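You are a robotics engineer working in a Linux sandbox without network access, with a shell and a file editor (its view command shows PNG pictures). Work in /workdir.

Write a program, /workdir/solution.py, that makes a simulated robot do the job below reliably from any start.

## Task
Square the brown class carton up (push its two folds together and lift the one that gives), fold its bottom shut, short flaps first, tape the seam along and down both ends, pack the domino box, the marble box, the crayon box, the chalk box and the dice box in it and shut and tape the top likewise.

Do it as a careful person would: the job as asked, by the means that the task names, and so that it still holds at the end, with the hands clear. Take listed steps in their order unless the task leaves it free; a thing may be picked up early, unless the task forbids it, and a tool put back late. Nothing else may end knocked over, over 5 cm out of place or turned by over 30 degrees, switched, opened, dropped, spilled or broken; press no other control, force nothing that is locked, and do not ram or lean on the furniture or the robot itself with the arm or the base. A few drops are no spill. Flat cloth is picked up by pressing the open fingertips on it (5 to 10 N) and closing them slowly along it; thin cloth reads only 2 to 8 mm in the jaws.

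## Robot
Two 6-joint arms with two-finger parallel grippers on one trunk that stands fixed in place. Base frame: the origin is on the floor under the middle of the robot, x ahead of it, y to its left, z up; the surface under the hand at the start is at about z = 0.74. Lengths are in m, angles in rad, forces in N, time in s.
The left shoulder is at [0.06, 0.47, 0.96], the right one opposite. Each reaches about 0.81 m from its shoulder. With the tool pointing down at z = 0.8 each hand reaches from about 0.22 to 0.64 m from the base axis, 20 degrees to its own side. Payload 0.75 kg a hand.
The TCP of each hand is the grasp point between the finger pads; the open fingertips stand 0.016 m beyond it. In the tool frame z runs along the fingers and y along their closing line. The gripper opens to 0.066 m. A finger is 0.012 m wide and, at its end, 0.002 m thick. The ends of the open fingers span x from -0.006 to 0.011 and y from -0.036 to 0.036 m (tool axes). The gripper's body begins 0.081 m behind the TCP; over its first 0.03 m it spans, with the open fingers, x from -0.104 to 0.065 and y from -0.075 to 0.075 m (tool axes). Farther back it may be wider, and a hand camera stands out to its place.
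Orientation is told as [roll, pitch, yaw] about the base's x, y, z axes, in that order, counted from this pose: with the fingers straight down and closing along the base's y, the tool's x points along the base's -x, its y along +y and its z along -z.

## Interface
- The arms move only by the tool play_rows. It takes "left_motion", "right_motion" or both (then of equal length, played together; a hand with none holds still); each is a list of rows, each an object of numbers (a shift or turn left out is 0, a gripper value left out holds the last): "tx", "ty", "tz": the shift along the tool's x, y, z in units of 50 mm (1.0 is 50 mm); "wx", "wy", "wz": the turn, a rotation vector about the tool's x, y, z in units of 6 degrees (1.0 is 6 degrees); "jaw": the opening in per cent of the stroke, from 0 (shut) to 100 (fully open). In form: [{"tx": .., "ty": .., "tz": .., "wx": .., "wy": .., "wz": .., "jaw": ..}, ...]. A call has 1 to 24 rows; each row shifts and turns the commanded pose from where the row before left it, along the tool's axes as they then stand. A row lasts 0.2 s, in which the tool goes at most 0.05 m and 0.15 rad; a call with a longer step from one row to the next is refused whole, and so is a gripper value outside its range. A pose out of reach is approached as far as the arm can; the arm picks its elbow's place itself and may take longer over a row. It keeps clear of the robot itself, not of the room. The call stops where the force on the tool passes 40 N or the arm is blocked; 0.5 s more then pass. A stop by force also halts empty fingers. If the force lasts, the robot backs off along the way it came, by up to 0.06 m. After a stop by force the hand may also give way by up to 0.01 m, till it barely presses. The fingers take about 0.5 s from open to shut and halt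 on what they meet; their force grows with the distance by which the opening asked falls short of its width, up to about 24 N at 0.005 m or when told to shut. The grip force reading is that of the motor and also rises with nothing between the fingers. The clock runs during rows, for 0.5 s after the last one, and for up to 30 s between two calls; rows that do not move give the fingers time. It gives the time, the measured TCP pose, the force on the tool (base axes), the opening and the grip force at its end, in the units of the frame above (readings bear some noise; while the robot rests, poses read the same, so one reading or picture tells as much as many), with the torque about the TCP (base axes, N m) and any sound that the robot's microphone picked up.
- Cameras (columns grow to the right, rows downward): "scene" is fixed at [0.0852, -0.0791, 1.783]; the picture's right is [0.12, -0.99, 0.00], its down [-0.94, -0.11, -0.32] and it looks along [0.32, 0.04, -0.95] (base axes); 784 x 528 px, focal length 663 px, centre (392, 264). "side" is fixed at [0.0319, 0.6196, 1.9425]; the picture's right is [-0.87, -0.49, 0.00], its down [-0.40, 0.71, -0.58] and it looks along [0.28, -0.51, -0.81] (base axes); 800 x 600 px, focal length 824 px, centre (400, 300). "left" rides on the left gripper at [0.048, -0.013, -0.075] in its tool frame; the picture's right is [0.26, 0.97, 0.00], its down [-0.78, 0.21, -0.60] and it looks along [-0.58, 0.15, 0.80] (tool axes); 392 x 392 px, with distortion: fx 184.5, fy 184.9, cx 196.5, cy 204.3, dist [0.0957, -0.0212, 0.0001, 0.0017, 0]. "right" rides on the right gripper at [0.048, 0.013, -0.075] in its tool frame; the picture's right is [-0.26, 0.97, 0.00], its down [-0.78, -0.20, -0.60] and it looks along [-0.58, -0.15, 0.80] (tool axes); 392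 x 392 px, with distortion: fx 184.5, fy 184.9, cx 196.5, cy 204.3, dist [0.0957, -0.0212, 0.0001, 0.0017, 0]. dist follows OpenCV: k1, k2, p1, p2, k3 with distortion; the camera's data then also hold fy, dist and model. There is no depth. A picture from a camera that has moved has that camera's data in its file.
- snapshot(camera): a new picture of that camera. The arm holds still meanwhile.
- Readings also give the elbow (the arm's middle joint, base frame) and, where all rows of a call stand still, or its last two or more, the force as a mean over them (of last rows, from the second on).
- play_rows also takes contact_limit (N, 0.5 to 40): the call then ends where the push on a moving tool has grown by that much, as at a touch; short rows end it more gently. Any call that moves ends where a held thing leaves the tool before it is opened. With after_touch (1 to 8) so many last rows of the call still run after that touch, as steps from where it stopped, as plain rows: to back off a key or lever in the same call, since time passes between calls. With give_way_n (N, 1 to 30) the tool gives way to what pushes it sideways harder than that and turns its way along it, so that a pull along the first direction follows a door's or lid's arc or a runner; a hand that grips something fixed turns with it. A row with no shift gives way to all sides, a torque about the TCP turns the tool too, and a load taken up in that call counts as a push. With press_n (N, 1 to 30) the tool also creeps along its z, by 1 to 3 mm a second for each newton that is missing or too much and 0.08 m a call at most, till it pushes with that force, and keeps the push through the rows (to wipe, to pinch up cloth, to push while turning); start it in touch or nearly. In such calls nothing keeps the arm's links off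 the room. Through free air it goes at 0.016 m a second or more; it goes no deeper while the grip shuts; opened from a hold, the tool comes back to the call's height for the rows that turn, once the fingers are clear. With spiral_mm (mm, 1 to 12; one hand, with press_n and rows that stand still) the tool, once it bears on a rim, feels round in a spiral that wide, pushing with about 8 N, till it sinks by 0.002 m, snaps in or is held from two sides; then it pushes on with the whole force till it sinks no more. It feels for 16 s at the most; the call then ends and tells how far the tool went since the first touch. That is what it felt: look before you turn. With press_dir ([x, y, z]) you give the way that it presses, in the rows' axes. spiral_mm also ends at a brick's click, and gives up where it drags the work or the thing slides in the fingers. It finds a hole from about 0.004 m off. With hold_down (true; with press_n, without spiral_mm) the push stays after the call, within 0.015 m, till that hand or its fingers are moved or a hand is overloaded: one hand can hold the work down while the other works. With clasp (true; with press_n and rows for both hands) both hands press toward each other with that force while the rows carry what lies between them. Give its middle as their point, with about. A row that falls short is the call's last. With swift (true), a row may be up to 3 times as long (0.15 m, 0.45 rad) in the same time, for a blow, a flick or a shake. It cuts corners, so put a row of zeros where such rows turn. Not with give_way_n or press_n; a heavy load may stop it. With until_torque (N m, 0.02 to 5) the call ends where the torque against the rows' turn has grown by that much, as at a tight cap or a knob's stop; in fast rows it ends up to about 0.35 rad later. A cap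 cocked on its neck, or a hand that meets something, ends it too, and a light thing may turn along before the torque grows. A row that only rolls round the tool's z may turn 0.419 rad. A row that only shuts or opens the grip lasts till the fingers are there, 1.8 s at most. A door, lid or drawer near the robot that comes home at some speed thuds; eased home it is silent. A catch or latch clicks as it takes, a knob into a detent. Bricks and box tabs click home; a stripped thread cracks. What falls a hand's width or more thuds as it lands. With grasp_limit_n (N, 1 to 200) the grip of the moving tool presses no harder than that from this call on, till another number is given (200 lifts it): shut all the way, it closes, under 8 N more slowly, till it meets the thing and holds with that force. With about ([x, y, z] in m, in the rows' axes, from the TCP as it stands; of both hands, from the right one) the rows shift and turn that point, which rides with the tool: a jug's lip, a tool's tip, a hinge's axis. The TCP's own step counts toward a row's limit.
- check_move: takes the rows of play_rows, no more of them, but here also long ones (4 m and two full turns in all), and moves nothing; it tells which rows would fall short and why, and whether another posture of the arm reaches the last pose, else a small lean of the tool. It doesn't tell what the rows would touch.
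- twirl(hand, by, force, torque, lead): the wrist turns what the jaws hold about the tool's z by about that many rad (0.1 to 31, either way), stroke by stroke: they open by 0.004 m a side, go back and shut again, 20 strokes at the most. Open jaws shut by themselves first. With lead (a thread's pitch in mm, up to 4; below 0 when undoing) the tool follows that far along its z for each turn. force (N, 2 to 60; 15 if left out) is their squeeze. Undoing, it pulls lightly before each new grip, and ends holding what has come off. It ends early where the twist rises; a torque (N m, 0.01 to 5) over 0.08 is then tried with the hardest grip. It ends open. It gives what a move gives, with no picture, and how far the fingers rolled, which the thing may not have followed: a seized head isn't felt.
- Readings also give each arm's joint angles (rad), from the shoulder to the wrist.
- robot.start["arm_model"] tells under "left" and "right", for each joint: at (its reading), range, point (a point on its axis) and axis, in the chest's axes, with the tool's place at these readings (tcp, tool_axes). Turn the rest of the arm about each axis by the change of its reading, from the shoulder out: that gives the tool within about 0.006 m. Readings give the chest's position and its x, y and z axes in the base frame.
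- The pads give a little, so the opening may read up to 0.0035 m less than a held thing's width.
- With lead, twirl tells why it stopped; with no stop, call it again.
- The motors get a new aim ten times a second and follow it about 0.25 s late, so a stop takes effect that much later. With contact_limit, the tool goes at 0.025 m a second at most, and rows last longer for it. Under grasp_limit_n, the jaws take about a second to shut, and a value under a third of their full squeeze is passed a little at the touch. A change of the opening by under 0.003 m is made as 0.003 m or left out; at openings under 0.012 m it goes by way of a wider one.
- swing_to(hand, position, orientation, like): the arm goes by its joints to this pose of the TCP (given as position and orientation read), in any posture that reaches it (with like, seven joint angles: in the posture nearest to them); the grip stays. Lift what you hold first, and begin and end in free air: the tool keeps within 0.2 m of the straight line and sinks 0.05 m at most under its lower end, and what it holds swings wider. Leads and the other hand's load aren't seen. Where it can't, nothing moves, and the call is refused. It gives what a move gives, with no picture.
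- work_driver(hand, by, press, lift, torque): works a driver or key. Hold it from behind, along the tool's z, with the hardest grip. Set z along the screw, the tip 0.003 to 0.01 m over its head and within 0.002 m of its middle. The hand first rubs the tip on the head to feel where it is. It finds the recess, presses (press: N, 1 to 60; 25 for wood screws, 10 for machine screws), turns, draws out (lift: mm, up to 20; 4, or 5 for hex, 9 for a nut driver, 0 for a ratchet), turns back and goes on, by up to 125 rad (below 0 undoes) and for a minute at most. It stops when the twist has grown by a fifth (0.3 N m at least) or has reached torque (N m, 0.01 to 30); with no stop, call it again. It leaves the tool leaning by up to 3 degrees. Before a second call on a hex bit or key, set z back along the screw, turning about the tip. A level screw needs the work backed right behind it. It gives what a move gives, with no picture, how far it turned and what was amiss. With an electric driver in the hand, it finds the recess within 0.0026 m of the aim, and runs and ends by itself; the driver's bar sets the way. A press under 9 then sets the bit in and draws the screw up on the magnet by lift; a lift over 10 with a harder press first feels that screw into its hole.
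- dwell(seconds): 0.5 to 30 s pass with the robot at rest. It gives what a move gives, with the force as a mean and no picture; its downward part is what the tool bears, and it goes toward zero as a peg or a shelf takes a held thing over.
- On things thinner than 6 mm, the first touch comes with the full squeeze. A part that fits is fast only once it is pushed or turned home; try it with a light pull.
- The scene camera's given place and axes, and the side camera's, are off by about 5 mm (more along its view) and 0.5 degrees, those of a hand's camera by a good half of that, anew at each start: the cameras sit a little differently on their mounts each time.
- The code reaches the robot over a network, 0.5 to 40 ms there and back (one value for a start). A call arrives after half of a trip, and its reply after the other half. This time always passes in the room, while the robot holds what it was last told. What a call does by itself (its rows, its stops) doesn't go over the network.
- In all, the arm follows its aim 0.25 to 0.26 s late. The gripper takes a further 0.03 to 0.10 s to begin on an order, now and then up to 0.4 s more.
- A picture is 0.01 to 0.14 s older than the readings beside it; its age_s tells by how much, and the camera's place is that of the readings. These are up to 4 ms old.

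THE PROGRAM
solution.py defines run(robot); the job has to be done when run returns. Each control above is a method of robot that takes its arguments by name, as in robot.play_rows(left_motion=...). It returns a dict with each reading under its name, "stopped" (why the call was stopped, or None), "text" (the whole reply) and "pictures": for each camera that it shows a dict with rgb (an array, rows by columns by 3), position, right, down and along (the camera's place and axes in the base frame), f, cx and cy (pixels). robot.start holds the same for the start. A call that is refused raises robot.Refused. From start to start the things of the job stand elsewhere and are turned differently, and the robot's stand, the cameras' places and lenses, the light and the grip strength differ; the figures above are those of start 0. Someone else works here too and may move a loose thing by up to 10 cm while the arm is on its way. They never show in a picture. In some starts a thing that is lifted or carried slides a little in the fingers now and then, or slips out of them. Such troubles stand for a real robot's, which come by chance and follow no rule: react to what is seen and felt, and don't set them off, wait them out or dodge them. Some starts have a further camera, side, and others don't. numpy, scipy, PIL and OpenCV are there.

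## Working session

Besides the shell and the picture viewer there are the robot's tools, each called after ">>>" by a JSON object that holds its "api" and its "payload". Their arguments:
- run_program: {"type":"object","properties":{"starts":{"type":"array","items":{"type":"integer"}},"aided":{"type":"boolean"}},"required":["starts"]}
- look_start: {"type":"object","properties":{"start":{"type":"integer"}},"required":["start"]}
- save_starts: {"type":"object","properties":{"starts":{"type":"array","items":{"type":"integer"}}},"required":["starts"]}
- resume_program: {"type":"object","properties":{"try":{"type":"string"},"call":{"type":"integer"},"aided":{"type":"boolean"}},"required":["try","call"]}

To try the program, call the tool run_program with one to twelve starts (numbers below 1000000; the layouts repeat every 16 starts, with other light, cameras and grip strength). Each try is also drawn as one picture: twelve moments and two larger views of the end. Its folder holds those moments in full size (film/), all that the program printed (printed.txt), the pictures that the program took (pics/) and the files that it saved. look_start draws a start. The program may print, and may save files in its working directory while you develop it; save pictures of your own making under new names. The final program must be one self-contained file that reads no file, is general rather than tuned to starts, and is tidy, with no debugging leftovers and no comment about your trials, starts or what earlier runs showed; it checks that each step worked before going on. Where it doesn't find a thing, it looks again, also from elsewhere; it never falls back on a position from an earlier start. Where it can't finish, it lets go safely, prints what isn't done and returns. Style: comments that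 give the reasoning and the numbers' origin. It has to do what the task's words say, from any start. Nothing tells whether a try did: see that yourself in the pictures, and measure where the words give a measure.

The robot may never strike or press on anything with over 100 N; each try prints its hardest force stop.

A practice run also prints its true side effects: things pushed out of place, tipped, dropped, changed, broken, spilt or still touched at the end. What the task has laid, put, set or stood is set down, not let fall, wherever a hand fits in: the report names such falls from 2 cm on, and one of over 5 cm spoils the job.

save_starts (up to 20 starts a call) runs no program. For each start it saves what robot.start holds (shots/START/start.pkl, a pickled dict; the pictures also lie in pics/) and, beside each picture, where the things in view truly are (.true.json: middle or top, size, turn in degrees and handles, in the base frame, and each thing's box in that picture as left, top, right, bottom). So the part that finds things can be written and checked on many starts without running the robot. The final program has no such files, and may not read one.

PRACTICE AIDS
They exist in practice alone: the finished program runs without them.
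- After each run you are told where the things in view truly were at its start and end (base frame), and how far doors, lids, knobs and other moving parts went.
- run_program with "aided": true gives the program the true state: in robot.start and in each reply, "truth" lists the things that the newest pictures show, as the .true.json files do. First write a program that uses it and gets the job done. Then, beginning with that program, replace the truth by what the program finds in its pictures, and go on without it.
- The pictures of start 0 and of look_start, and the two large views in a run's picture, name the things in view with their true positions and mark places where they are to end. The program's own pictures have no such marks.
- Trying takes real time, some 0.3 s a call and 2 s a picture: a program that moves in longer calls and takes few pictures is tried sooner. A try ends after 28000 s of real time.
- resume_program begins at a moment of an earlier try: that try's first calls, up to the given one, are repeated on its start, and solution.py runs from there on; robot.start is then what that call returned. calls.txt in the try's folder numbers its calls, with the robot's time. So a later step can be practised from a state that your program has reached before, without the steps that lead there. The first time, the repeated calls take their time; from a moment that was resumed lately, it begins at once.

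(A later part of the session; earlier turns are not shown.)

```bash
cd /workdir && cat src/20_things.py src/30_poses.py dev/tail.py
```

```text
# ---------------------------------------------------------------- the things of the job
# The carton, between the middles of its walls; its flaps are a little shorter than half its width.
LENGTH, WIDTH, WALL, FLAP = 0.243, 0.174, 0.101, 0.083
RIM_ON_FLAPS = TABLE + FLAP + WALL + 0.003     # height of the upper hinges while it stands on its lower flaps
RIM_ON_BOTTOM = TABLE + WALL + 0.005           # and while it stands on its shut bottom
ENDS, SIDES = ('left', 'right'), ('near', 'far')
BOXES = {'domino': (0.115, 0.05, 0.036), 'marble': (0.075, 0.054, 0.038), 'crayon': (0.095, 0.055, 0.028),
         'chalk': (0.088, 0.052, 0.026), 'dice': (0.07, 0.044, 0.032)}
BOARD = (0.24, 0.26, 0.009)


@dataclass
class Block:
    """Something that stands on the table; `top` is the middle of its top face."""
    top: np.ndarray
    yaw: float
    length: float
    width: float

    def distance(self, points):
        local = (points - self.top) @ turn(Z, self.yaw)
        out = np.column_stack([np.abs(local[:, :2]) - (self.length / 2, self.width / 2), local[:, 2]])
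        return (np.linalg.norm(np.maximum(out, 0), axis=1) + np.minimum(out.max(axis=1), 0)).min()


# The work stays between the deck that the arms stand on and the distance at which they no longer reach the table.
BOUNDS = {'deck': Block(np.array([0.0, 0.0, 0.835]), 0, 0.4, 2), 'beyond': Block(np.array([0.84, 0.0, 1.1]), 0, 0.4, 2)}


def outline(corners, count=10):
    """Points along the edges of a polygon."""
    corners = np.asarray(corners)
    return np.concatenate(np.linspace(corners, np.roll(corners, 1, axis=0), count, endpoint=False))


@dataclass
class Blank:
    """The carton as it lies: flat, or opened to a tube by `corner`. `middle` is the middle of the long wall on
    the table, u runs along that wall to the right fold, and `ahead` from the bottom flaps to the top flaps."""
    middle: np.ndarray
    yaw: float
    corner: float = 0.0

    @property
    def u(self):
        return way(self.yaw)

    @property
    def ahead(self):
        return way(self.yaw + 90)

    def at(self, u, ahead=0.0, z=0.0):
        return self.middle + u * self.u + ahead * self.ahead + Z * (TABLE + z)

    def footprint(self):
        left, right, deep = -LENGTH / 2, LENGTH / 2 + WIDTH, WALL / 2 + FLAP
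        return outline([self.at(left, -deep), self.at(right, -deep), self.at(right, deep), self.at(left, deep)], 16)


@dataclass
class Carton:
    """The carton as it stands. u runs from its left end to its right end, n from its near side to its far side.
    `flaps` holds how far each upper flap leans in from upright."""
    middle: np.ndarray
    yaw: float
    rim: float
    corner: float = 90.0
    flaps: dict = field(default_factory=lambda: dict.fromkeys(ENDS + SIDES, 0.0))

    @property
    def u(self):
        return way(self.yaw)

    @property
    def n(self):
        return way(self.yaw + 90)

    def at(self, u, n=0.0, z=0.0):
        return self.middle + u * self.u + n * self.n + Z * (self.rim + z)

    def hinge(self, wall):
        """The middle of a flap's hinge, the way out of the carton there and the hinge's direction."""
        across, sign = way(self.yaw + self.corner), 1 if wall in ('right', 'far') else -1
        if wall in ENDS:      # the short flaps hang a card's thickness lower, to go under the long ones
            return self.at(sign * LENGTH / 2, z=-0.004), sign * np.cross(across, Z), across
        return self.at(0) + sign * WIDTH / 2 * across, sign * self.n, self.u

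    def on_flap(self, wall, angle, radius, along=0.0, off=0.0):
        """A point of a flap bent in by `angle`, lifted off its outer face by `off`."""
        hinge, out, axis = self.hinge(wall)
        return hinge + along * axis + radius * (Z * cos(angle) - out * sin(angle)) + off * (out * cos(angle) + Z * sin(angle))

    def corners(self):
        across = WIDTH / 2 * way(self.yaw + self.corner)
        return np.array([self.at(u * LENGTH / 2) + n * across for u, n in ((-1, -1), (1, -1), (1, 1), (-1, 1))])

    def pose(self):
        return self.at(0, z=-WALL / 2), turn(Z, self.yaw)

    def edge_toward(self, direction, height):
        """The upright edge that lies most nearly this way, in the axes of the pose."""
        local = direction @ turn(Z, self.yaw)
        return np.array([np.copysign(LENGTH / 2, local[0]), np.copysign(WIDTH / 2, local[1]), height])

    def footprint(self):
        return outline(self.corners() + Z * (TABLE - self.rim))

    def toward(self, goal, part):
        def mix(a, b):
            return a + part * (b - a)
        return Carton(mix(self.middle, goal.middle), mix(self.yaw, goal.yaw), mix(self.rim, goal.rim),
                      mix(self.corner, goal.corner), {wall: mix(self.flaps[wall], goal.flaps[wall]) for wall in goal.flaps})

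    def nearby(self, reach=0.06, swing=20):
        """This carton at places around its own, the nearest first."""
        shifts, turns = np.arange(-reach, reach + 0.001, 0.01), np.arange(-swing, swing + 1, 5)
        grid = sorted(itertools.product(shifts, shifts, turns), key=lambda g: np.hypot(g[0], g[1]) + abs(g[2]) / 500)
        return (replace(self, middle=self.middle + (x, y, 0), yaw=self.yaw + yaw) for x, y, yaw in grid)


def half_turned(carton):
    """The same shut carton with its ends' names swapped."""
    return replace(carton, yaw=carton.yaw - 180)


# The tape gun in its own axes (along the handle to the head, to the reel's side, across), from its roller's middle.
GUN_HANDLE, GUN_REEL = np.array([-0.235, 0.034, 0.0]), np.array([-0.117, 0.06, 0.0])
GUN_THICK, REEL_RADIUS, ROLLER_RADIUS = 0.058, 0.053, 0.013
# The hand takes the handle close behind the reel, leaning back so that its body clears the reel.
GUN_GRIP, GUN_GRIP_AXES = GUN_HANDLE + (0.038, 0.0, -0.01), frame(lean(-X, 46), X)


@dataclass
class Gun:
    """The tape gun as it lies on its side."""
    handle: np.ndarray
    yaw: float

    def pose(self):
        return self.handle - turn(Z, self.yaw) @ GUN_HANDLE, turn(Z, self.yaw)

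    def blocks(self):
        roller, axes = self.pose()
        top = Z * GUN_THICK / 2
        return {'gun': Block(roller + axes @ (-0.145, 0.02, 0) + top, self.yaw, 0.31, 0.05),
                'reel': Block(roller + axes @ GUN_REEL + top, self.yaw, 1.8 * REEL_RADIUS, 2 * REEL_RADIUS)}


def holding(gun_pose):
    """The pose of the hand that holds the gun in this pose."""
    return gun_pose[0] + gun_pose[1] @ GUN_GRIP, gun_pose[1] @ GUN_GRIP_AXES


def held(hand_pose):
    """The pose of the gun that the hand holds in this pose."""
    axes = hand_pose[1] @ GUN_GRIP_AXES.T
    return hand_pose[0] - axes @ GUN_GRIP, axes


# ---------------------------------------------------------------- where the hands go
PARKED = {'left': (np.array([0.22, 0.55, 1.12]), TOOL_DOWN), 'right': (np.array([0.22, -0.62, 1.12]), TOOL_DOWN)}
ROOM = 0.025         # room that is enough, in reach and around things: more than the arms' and cameras' errors
FINGER = STROKE / 2


def roomiest(options, room, what, enough=ROOM, least=0.0):
    """The first option that leaves enough room, or else the one that leaves most."""
    best, most = None, least
    for option in options:
        found = room(option, most)
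        if found >= enough:
            return option
        if found > most:
            best, most = option, found
    if best is None:
        raise Snag(f'there is no room to {what}')
    return best


def least_of(rooms, floor):
    """The least of some rooms, which are worked out only while the result can still beat `floor`."""
    least = np.inf
    for room in rooms:
        least = min(least, room)
        if least <= floor:
            break
    return least


def stop_pose(blank, ahead, corner=0):
    """Shut fingers on the table at the left fold. As the wall there rises they climb it and lean back, so that
    the hand clears both the wall and the goods behind it."""
    climb = np.clip((corner - 30) / 35, 0, 1)
    z = 0.055 * climb
    point = blank.at(-LENGTH / 2 - 0.012 + z * cos(corner) / sin(max(corner, 30)), ahead, z)
    return tip_at(point, frame(lean(-blank.u, 20 + 28 * climb), -blank.ahead))


def lifter_pose(blank, corner, radius=WIDTH):
    """Open fingers side by side at the right fold, which rises on an arc as the carton opens to `corner`."""
    point = blank.at(LENGTH / 2 + radius * cos(corner) + 0.018, z=radius * sin(corner))
    return tip_at(point, frame(lean(blank.u, 15), blank.u))


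def pinch_pose(carton, side, along, tilt, angle):
    """Fingers astride a long flap that stands at `angle`, the hand tilted in its plane toward the right end."""
    point = carton.on_flap(side, angle, FLAP - 0.02, along)
    up = unit(point - carton.on_flap(side, angle, 0, along))
    return point, frame(-up * cos(tilt) - carton.u * sin(tilt), -carton.u)


def haul_poses(carton):
    """Each hand holds a long flap at the corner that is nearest to its own shoulder."""
    return {'left': pinch_pose(carton, 'far', -0.09, -40, carton.flaps['far']),
            'right': pinch_pose(carton, 'near', 0.085, 5, carton.flaps['near'])}


def end_pusher_pose(carton, end, angle):
    """The fingertips of the hand of that end behind its short flap."""
    body = lean(-carton.u, 40) if end == 'left' else lean(carton.u, 5)
    return tip_at(carton.on_flap(end, angle, 0.062, off=0.007), frame(body, -carton.u))


def span_pose(carton, z):
    """Open fingers that hold both short flaps down, leaning out of the way of the far flap and the left hand."""
    axes = frame(-Z - 0.4 * carton.u + 0.27 * carton.n, -carton.n)
    return tip_at(carton.at(-0.052, -0.005, z), axes, FINGER * np.sign(axes[:, 1] @ -carton.u))


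def folder_pose(carton, angle):
    """The left hand's hold on the far flap, tilted so far that the hand passes the left end as it folds the flap."""
    return pinch_pose(carton, 'far', -0.095, -62, angle)


def side_pusher_pose(carton, angle):
    """One open finger behind the near flap; the other passes over it and comes down on the far flap."""
    axes = turn(carton.u, 25 * np.clip(1 - angle / 85, 0, 1)) @ frame(lean(carton.u, 10), -carton.u)
    # While the flap is upright the push is level and tends to shove the carton, so it acts near the free edge.
    radius = np.interp(angle, (0, 35, 85), (0.066, 0.074, WIDTH / 2 - FINGER + 0.002))
    return tip_at(carton.on_flap('near', angle, radius, 0.015, 0.004), axes, FINGER * np.sign(axes[:, 1] @ -carton.n))


def straddle_pose(carton):
    """One finger on each long flap, with the seam between them, at the left end and leaning away from the gun."""
    return tip_at(carton.at(-0.09, z=0.001), frame(lean(-carton.u, 45), -carton.u))


def anchor_pose(carton, angle=90, radius=0.025, along=-0.025):
    """Shut fingers on the far flap, leaning away from the seam so that the other hand or the gun passes."""
    out = unit(carton.n - 0.7 * carton.u)
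    return tip_at(carton.on_flap('far', angle, radius, along, 0.001), frame(lean(out, 48), carton.n))


def box_grip(box, toward, pitch, camera, tilt=0):
    """Fingers across a box, their tips 19 mm under its top. The hand leans by `pitch` toward one end (1 or -1),
    which leaves the box level, and by `tilt` to the side. `camera` is 1 with the camera toward that end, or else -1."""
    along = toward * way(box.yaw)
    return tip_at(box.top - 0.019 * Z, turn(along, tilt) @ frame(lean(along, pitch), camera * along))


@dataclass
class Clasp:
    """Open fingers round an upright edge of the carton, which centres itself between them; on a flat wall they would
    slip. `edge` is the place held, in the carton's own axes. The hand's body stands up from the level by `pitch`, with
    the camera above (1) or below (-1), and turns toward its own shoulder by up to `give`."""
    hand: str
    edge: np.ndarray
    pitch: float
    camera: int
    give: float = 0.0

    @property
    def out(self):
        return unit(level(self.edge))

    def pose(self, box, squeeze):
        middle, axes = box
        split = unit(np.sign(level(self.edge)))
        skew = np.clip(0.4 * near_angle(bearing(SHOULDER[self.hand] - middle - axes @ self.edge) - bearing(axes @ split), 0), -self.give, self.give)
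        out = turn(Z, skew) @ split
        # As the carton rolls over, the pitch goes through zero, so that the hand's body is the upper part again.
        side, pitch = turn(out, -skew) @ Z, self.pitch * axes[2, 2]
        # The fingertips span a right angle, so their middle is half the opening from the edge (less their own width).
        tips = self.edge - turn(Z, -skew) @ split * (FINGER - 0.006) - self.out * squeeze
        point, tool = tip_at(tips, frame(-out * cos(pitch) - side * sin(pitch), self.camera * side))
        return middle + axes @ point, axes @ tool


def gun_pose(carton, place, tilt):
    """The gun upright with its roller at place = (u, n, z), the handle raised by `tilt` from the left end."""
    along = carton.u * cos(tilt) - Z * sin(tilt)
    return carton.at(*place), np.column_stack([along, np.cross(-carton.n, along), -carton.n])


# ================================================================ development only
import os, pickle, time, traceback
np.set_printoptions(precision=3, suppress=True, linewidth=200)
LOG = open('log.txt', 'w', buffering=1)
COUNT = [0]
def fmt(a):
    if isinstance(a, (float, np.floating)): return '%.3f' % a
    if isinstance(a, Carton): return 'C(%.3f,%.3f y%.1f c%.0f %s)' % (*a.middle[:2], a.yaw, a.corner, ' '.join('%s%.0f' % (k[0].upper(), v) for k, v in a.flaps.items()))
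    if isinstance(a, Clasp): return 'K(%s p%d g%d c%d)' % (a.out[:2].round(), a.pitch, a.give, a.camera)
    if isinstance(a, dict): return fmt(tuple(a.values()))
    if isinstance(a, Blank): return 'B(%.3f,%.3f y%.1f c%.0f)' % (*a.middle[:2], a.yaw, a.corner)
    if isinstance(a, tuple): return '(' + ' '.join(map(fmt, a)) + ')'
    return str(a)
def note(*a): print(COUNT[0], *map(fmt, a), file=LOG)
_call = Arms.call
def call(self, name, **k):
    reply = _call(self, name, **k); COUNT[0] += 1
    for l in reply['text'].split('\n'):
        if not l.startswith(('left_', 'right_', 'chest', 'time_s', 'taken', 'left joints allow', 'right joints allow', 'stops so far')) and l: note('  !!', l[:200])
    return reply
Arms.call = call
_follow = Arms.follow
def follow(self, paths, *a, **k):
    try: _follow(self, paths, *a, **k)
    finally:
        for h in paths:
            p = self.pose(h); note('    ~', h[0], 't=%.1f' % self.reply['time_s'], 'at', p[0], 'miss', ((paths[h][-1][0] - p[0]) * 1000).round().astype(int), 'rot', Rotation.from_matrix(paths[h][-1][1] @ p[1].T).as_rotvec(degrees=True).round().astype(int),
                 'bias', (self.bias[h][0] * 1000).round().astype(int), 'F', self.force(h).round().astype(int), 'w %.4f' % self.width(h), 'q', self.joints(h).round(1))
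Arms.follow = follow
Job.note = staticmethod(note)

class Truth:
    "what the truth lists of the newest pictures say"
    def __init__(s, arms): s.arms = arms; s.all = {}; s.take(arms.reply)
    def take(s, r):
        new = {t['name'].replace('brown class carton ', ''): t for t in r.get('truth') or []}; s.all.update(new); return new
    def look(s, cams=('scene', 'side', 'right', 'left'), tag=None):
        T = {}; pics = {}
        for c in cams:
            if c != cams[0] and len(cams) > 1 and (tag in ('blank', 'goods') or sum('flap' in k for k in T) >= 5 and any('wall' in k for k in T)): break
            try: r = s.arms.call('snapshot', camera=c)
            except s.arms.robot.Refused: continue
            T.update(s.take(r)); pics[c] = r['pictures'][c]
        if tag and not os.environ.get('DRY'):
            os.makedirs('looks', exist_ok=True)
            pickle.dump(dict(truth=T, pictures={k: {a: b for a, b in p.items() if a != 'rgb'} for k, p in pics.items()}, call=COUNT[0], tag=tag,
                             poses={h: s.arms.pose(h) for h in HANDS}, widths={h: s.arms.width(h) for h in HANDS}), open('looks/%d.pkl' % COUNT[0], 'wb'))
        return T
    @staticmethod
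    def walls(T):
        "centre of each wall and the carton's own axes u (left->right wall) and a (to the top flaps)"
        W = {}; u = a = d = None
        for w in ('front', 'back', 'left', 'right'):
            for e, sg in (('bottom', 1), ('top', -1)):
                t = T.get(f'{w} {e} flap')
                if t:
                    ax = np.array(t['axis'])
                    if w == 'front': u = -sg * ax
                    if w == 'back': u = sg * ax
                    if w == 'left': d = sg * ax
                    if w == 'right': d = -sg * ax
            t = T.get(w + ' wall')
            if t: a = -np.array(t['axis'])
        if a is None and u is not None and d is not None: a = unit(np.cross(d, u))
        if a is None: return None
        for w in ('front', 'back', 'left', 'right'):
            for e, sg in (('bottom', 1), ('top', -1)):
                t = T.get(f'{w} {e} flap')
                if t: W[w] = np.array(t['pivot']) + sg * a * (0.0505 if w in ('front', 'back') else 0.047)
            t = T.get(w + ' wall')
            if t: W[w] = np.array(t['centre'])
        th = [t['now'] if w != 'back' else 180 - t['now'] for w in ('left', 'right', 'back') for t in [T.get(w + ' wall')] if t]
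        th = np.mean(th) if th else np.degrees(np.arccos(np.clip(unit(u) @ unit(d), -1, 1)))
        if 'left' in W and 'right' in W: u = W['right'] - W['left']
        if u is None: u = turn(a, th) @ d
        u = unit(u); d = turn(a, -th) @ u
        off = dict(front=-WIDTH / 2 * d, back=WIDTH / 2 * d, left=-LENGTH / 2 * u, right=LENGTH / 2 * u)
        return np.mean([W[w] - off[w] for w in W], axis=0), u, d, a, th
    def state(s, T, guess=None):
        got = s.walls(T)
        if got is None:
            t, i = T.get('brown class carton'), T.get('inside')
            if not t and not i: return None
            u = way((t or i)['yaw']); th = getattr(guess, 'corner', 90.0)
            if (t['tilt'] < 45) if t else isinstance(guess, Blank):
                return Blank(level(t['centre'] if t else np.array(i['top']) + 0.0445 * np.cross(Z, u)), bearing(u), th)
            if not t or guess is None: return None
            if u @ way(-45) < 0: u = -u
            d = turn(Z, th) @ u; m = min((level(t['centre']) + k * WIDTH / 2 * d for k in (1, -1)), key=lambda m: np.linalg.norm(m - guess.middle))
            return Carton(m, bearing(u), t['centre'][2] + WALL / 2, th + 0.001, dict.fromkeys(ENDS + SIDES, np.nan))
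        m, u, d, a, th = got
        if abs(a[2]) < 0.7: return Blank(level(m - WIDTH / 2 * d), bearing(u), th)
        e = 'bottom' if a[2] < 0 else 'top'; names = dict(left='left', right='right', near='front', far='back')
        if np.cross(u, d)[2] < 0: d = -d; th = 180 - th; names.update(near='back', far='front')
        if u @ way(-45) < 0: u = -u; names = dict(left='right', right='left', near=names['far'], far=names['near'])
        return Carton(level(m), bearing(u), m[2] + WALL / 2, th, {k: T.get(f'{w} {e} flap', {}).get('now', np.nan) for k, w in names.items()})

def check(self, tag):
    if os.environ.get('DRY'): return
    T = TRUTH[0].look(tag=tag); c = TRUTH[0].state(T, self.carton or self.blank); a = self.arms
    note('==', tag, 't=%.0f' % a.reply['time_s'], c, 'rim %.3f' % c.rim if isinstance(c, Carton) else '',
         *['%s miss %s F %s w %.4f' % (h[0], (a.missing(h) * 1000).round().astype(int), a.force(h).round().astype(int), a.width(h)) for h in HANDS if np.linalg.norm(a.aim[h][0] - PARKED[h][0]) > 0.02])
Job.check = check

class TrueEyes:
    def __init__(s, arms): s.arms = arms
    def look(s, tag, guess):
        T = TRUTH[0].look(tag=tag)
        if tag != 'blank' and not os.environ.get('DRY') and TRUTH[0].walls(T) is None and np.linalg.norm(s.arms.aim['right'][0] - PARKED['right'][0]) < 0.02:
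            s.arms.travel({'right': (np.array([0.3, -0.32, 1.12]), frame(lean(way(-120), 25), way(-120)))}); T.update(TRUTH[0].look(['right'], tag=tag + '2')); s.arms.travel({'right': PARKED['right']})
        c = TRUTH[0].state(T, guess); note('eyes', tag, c); return c
    def goods(s):
        T = TRUTH[0]; T.look(tag='goods'); out = {}
        for n, size in BOXES.items():
            t = T.all[n + ' box']; out[n] = Block(np.array(t['centre']) + Z * size[2] / 2, t['yaw'], *size[:2])
        t = T.all.get('goods board')
        if t: out['board'] = Block(np.array(t['centre']) + Z * 0.005, t['yaw'], *BOARD[:2])
        else: out['board'] = Block(level(np.mean([b.top for b in out.values()], 0)) + Z * 0.749, out['domino'].yaw + 90, *BOARD[:2])
        return out
    def gun(s):
        T = TRUTH[0]
        if 'blue tape gun' not in T.all:
            s.arms.travel({'right': (np.array([0.36, -0.56, 1.0]), TOOL_DOWN)}); T.look(['right'], tag='gun'); s.arms.travel({'right': PARKED['right']})
        t = T.all['blue tape gun']; return Gun(np.array(t['handles'][0]), t['yaw'])
    def blank(s): return replace(s.look('blank', Blank(X, 0)), corner=0)
    def tube(s, guess): return s.look('tube', guess) or guess
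    def carton(s, guess):
        c = s.look('carton', guess)
        if not isinstance(c, Carton): raise Snag('not standing')
        if abs(near_angle(c.yaw - guess.yaw, 0)) > 90: c.flaps = dict(zip(ENDS + SIDES, [c.flaps[k] for k in ENDS[::-1] + SIDES[::-1]]))
        c.yaw = near_angle(c.yaw, guess.yaw, 180)
        c.flaps = {k: guess.flaps[k] if np.isnan(v) else v for k, v in c.flaps.items()}; c.rim = guess.rim
        return c
if 'Eyes' not in globals(): Eyes = TrueEyes
TRUTH = [None]

def run(robot):
    job = Job(robot); TRUTH[0] = Truth(job.arms); first = 0
    def state():
        return dict(job={k: (type(v).__name__, v) for k, v in vars(job).items() if k not in ('arms', 'eyes')}, arms={k: v for k, v in vars(job.arms).items() if k not in ('robot', 'reply')},
                    eyes={k: v for k, v in vars(job.eyes).items() if k != 'arms'}, reply={k: v for k, v in job.arms.reply.items() if k != 'pictures'}, count=COUNT[0], all=TRUTH[0].all)
    class P(pickle.Pickler):
        def persistent_id(s, o): return (type(o).__name__, vars(o)) if type(o).__name__ in ('Block', 'Blank', 'Carton', 'Gun', 'Camera') else None
    class U(pickle.Unpickler):
        def persistent_load(s, p): o = object.__new__(globals()[p[0]]); vars(o).update(p[1]); return o
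    if RESUME:
        first = RESUME[1]; d = U(open('/workdir/runs/%s/state/%d.pkl' % RESUME, 'rb')).load()
        vars(job).update({k: v[1] for k, v in d['job'].items()}); vars(job.arms).update(d['arms']); vars(job.eyes).update(d['eyes']); job.arms.reply = d['reply']; COUNT[0] = d['count']; TRUTH[0].all = d['all']
    os.makedirs('state', exist_ok=True)
    for i, step in list(enumerate([eval('lambda: '+s,dict(globals(),j=job)) for s in STEPS.split(';')] if STEPS else job.steps()))[0 if STEPS else first:LAST]:
        P(open('state/%d.pkl' % i, 'wb')).dump(state()); note('#### step', i, getattr(step, '__name__', ''), 't=%.0f' % job.arms.reply['time_s']); t0 = time.process_time()
        try: step()
        except Exception as e:
            note('FAILED', repr(e), ' < '.join('%s:%d' % (f.name, f.lineno) for f in traceback.extract_tb(e.__traceback__)[::-1])); job.check('failed'); print('failed', i, repr(e)); return
    P(open('state/%d.pkl' % (i + 1), 'wb')).dump(state()); note('#### end', i + 1)


def true_gun(g, guess):
    "axes of the gun from its centre, handle, yaw and tilt"
    e = np.array(g['centre']) - np.array(g['handles'][0])
    def res(v):
        A = Rotation.from_rotvec(v).as_matrix() @ guess
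        return np.r_[(A @ (0.0934, 0.017, 0) - e) / 0.0005, (np.degrees(np.arccos(A[2, 2])) - g['tilt']) / 0.3, near_angle(bearing(A[:, 0]) - g['yaw'], 0) / 0.3 * 0.3, v / 0.3]
    s = least_squares(res, np.zeros(3)); A = Rotation.from_rotvec(s.x).as_matrix() @ guess
    return np.array(g['handles'][0]) - A @ GUN_HANDLE, A, np.degrees(guess.T @ s.x).round(), s.cost

def true_roller(taper):
    T = TRUTH[0].look(['side'], tag=None); g = T.get('blue tape gun')
    if not g or not g.get('handles'): T = TRUTH[0].look(['scene']); g = T.get('blue tape gun')
    if not g or not g.get('handles'): return 'unseen'
    c = TRUTH[0].state(T, taper.carton) or taper.carton; A = turn(Z, c.yaw)
    p, R, off, cost = true_gun(g, held(taper.arms.pose('right'))[1]); R = A.T @ R
    return 'true %s tilt %.0f twist/swivel/rock %s axis %s cost %.1f' % ((p - c.at(0)) @ A, np.degrees(np.arctan2(-R[2, 0], R[0, 0])), off, R[:, 2].round(2), cost)

def look_ends(j):
    c = j.carton
    for h, s in (('right', 1), ('left', -1)):
        p = c.at(s * 0.19, 0, 0.06), frame(lean(s * c.u, 25), -s * c.u)
        for l in (25, 15, 5, -5):
            p = c.at(s * 0.2, 0, 0.03), frame(lean(s * c.u, l), -s * c.u)
            if reach(h, [p]) > 0.005: break
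        j.arms.travel({h: shifted(p, 0.06 * Z)}); j.arms.go(h, p); TRUTH[0].look([h], tag='end'); j.arms.shift(h, 0.08 * Z); j.park(h)

def peek(j):
    j.take_gun(); t = Taper(j.arms, j.carton)
    for place, tilt in (((0.09, 0, 0.045), 62), ((0.09, 0.02, 0.03), 62), ((0.03, -0.015, 0.03), 62), ((0.165, 0, 0.0), 85)):
        t.move([(np.array(place) + t.sag, tilt)]); note(t.read(), true_roller(t)); TRUTH[0].look(['left'], tag='peek')
    TRUTH[0].look(['right'], tag='peek')

def to_anchor(j):
    arms, carton = j.arms, j.carton
    j.unload('left'); anchor = anchor_pose(carton)
    arms.go('left', shifted(backed(anchor, 0.06), -0.05 * carton.u), jaw=0); arms.go('left', shifted(anchor, 0.015 * Z)); arms.settle('left')
    arms.go('left', anchor, step=0.006); arms.press('left', 13); j.check('anchor')

def exp1(j):
    j.take_gun(); t = Taper(j.arms, j.carton); face = FACES['top']
    for k, side in enumerate((0, 0.008, 0.016, -0.008, -0.016, -0.024, -0.032, -0.01)):
        t.press_on(face, (0.1, 0.07)[k % 2], side, 0.035 if k == 0 else 0.015)
        note('dab', side, t.read(), t.rips(), j.arms.force('right'), true_roller(t)); t.lift(face, 0.02)
    t.press_on(face, 0.1, -0.01, 0.015)
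    for k in range(10):
        t.move([(t.place - 0.01 * X, face.tilt)]); note('roll', t.read(), t.rips())
    note(true_roller(t)); to_anchor(j)
    for k in range(13):
        t.move([(t.place - 0.01 * X, face.tilt)]); note('roll', t.read(), t.rips())
    note(true_roller(t)); t.lift(face, 0.02); j.T = dict(place=t.place, tilt=t.tilt, sag=t.sag)

def exp2(j, tilts):
    t = object.__new__(Taper); t.arms, t.carton, t.side, t.level = j.arms, j.carton, 0, 0.005; vars(t).update(j.T); via = [(np.array([-0.15, 0, 0.08]), 45), (np.array([-0.18, 0, 0.04]), 35)]
    for tilt, sq, side in tilts:
        face = replace(FACES['left'], tilt=tilt, squeeze=sq)
        t.press_on(face, -0.012, side, 0.02, via); via = ()
        note('dab', tilt, sq, t.read(), t.rips(), j.arms.force('right') @ turn(Z, j.carton.yaw), true_roller(t))
        for k in range(4): t.move([(t.place + 0.007 * Z, face.tilt)]); note('roll', t.read(), t.rips(), j.arms.force('right') @ turn(Z, j.carton.yaw))
        note(true_roller(t)); t.lift(face, 0.02); t.move([(np.array([-0.18, 0, 0.08]), 30)]); note(true_roller(t))

def exp_hover(j):
    a = j.arms
    def shot(h, tag): TRUTH[0].look([h], tag=tag)
    shot('left', 'park'); shot('right', 'park')
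    for n in BOXES:
        b = j.things[n]
        def room(o, floor):
            p = box_grip(b, *o); return min(reach('left', [p, shifted(p, 0.05 * Z), backed(p, 0.08)]), j.clearance(hand_points(p, STROKE), ['beyond', n, 'board']) + 0.012)
        o = roomiest(((t, p, c, k) for k in (0, 8, -8, 15, -15) for p in (15, 25, 35, 45) for c in (-1, 1) for t in (1, -1)), room, 'x', enough=0.018)
        note(n, o, room(o, 0)); p = box_grip(b, *o)
        a.travel({'left': j.clear_of('left', p, 0.13)}); a.correct('left'); a.go('left', backed(p, 0.07)); a.settle('left', rounds=2); shot('left', n)
        if n in ('domino', 'dice'): a.go('left', backed(p, 0.035)); a.settle('left', rounds=2); shot('left', n)
        a.go('left', j.clear_of('left', p, 0.13))
    j.park('left'); path = j.way_to_gun()
    a.travel({'right': path[0]}, {'right': 100}); shot('right', 'gun'); a.follow({'right': path[1:-5]}); shot('right', 'gun'); a.follow({'right': path[-5:-2]}); a.correct('right'); a.go('right', shifted(path[-2], 0.012 * Z)); a.settle('right'); shot('right', 'gun')
    a.follow({'right': path[-3::-1]}); j.park()
```

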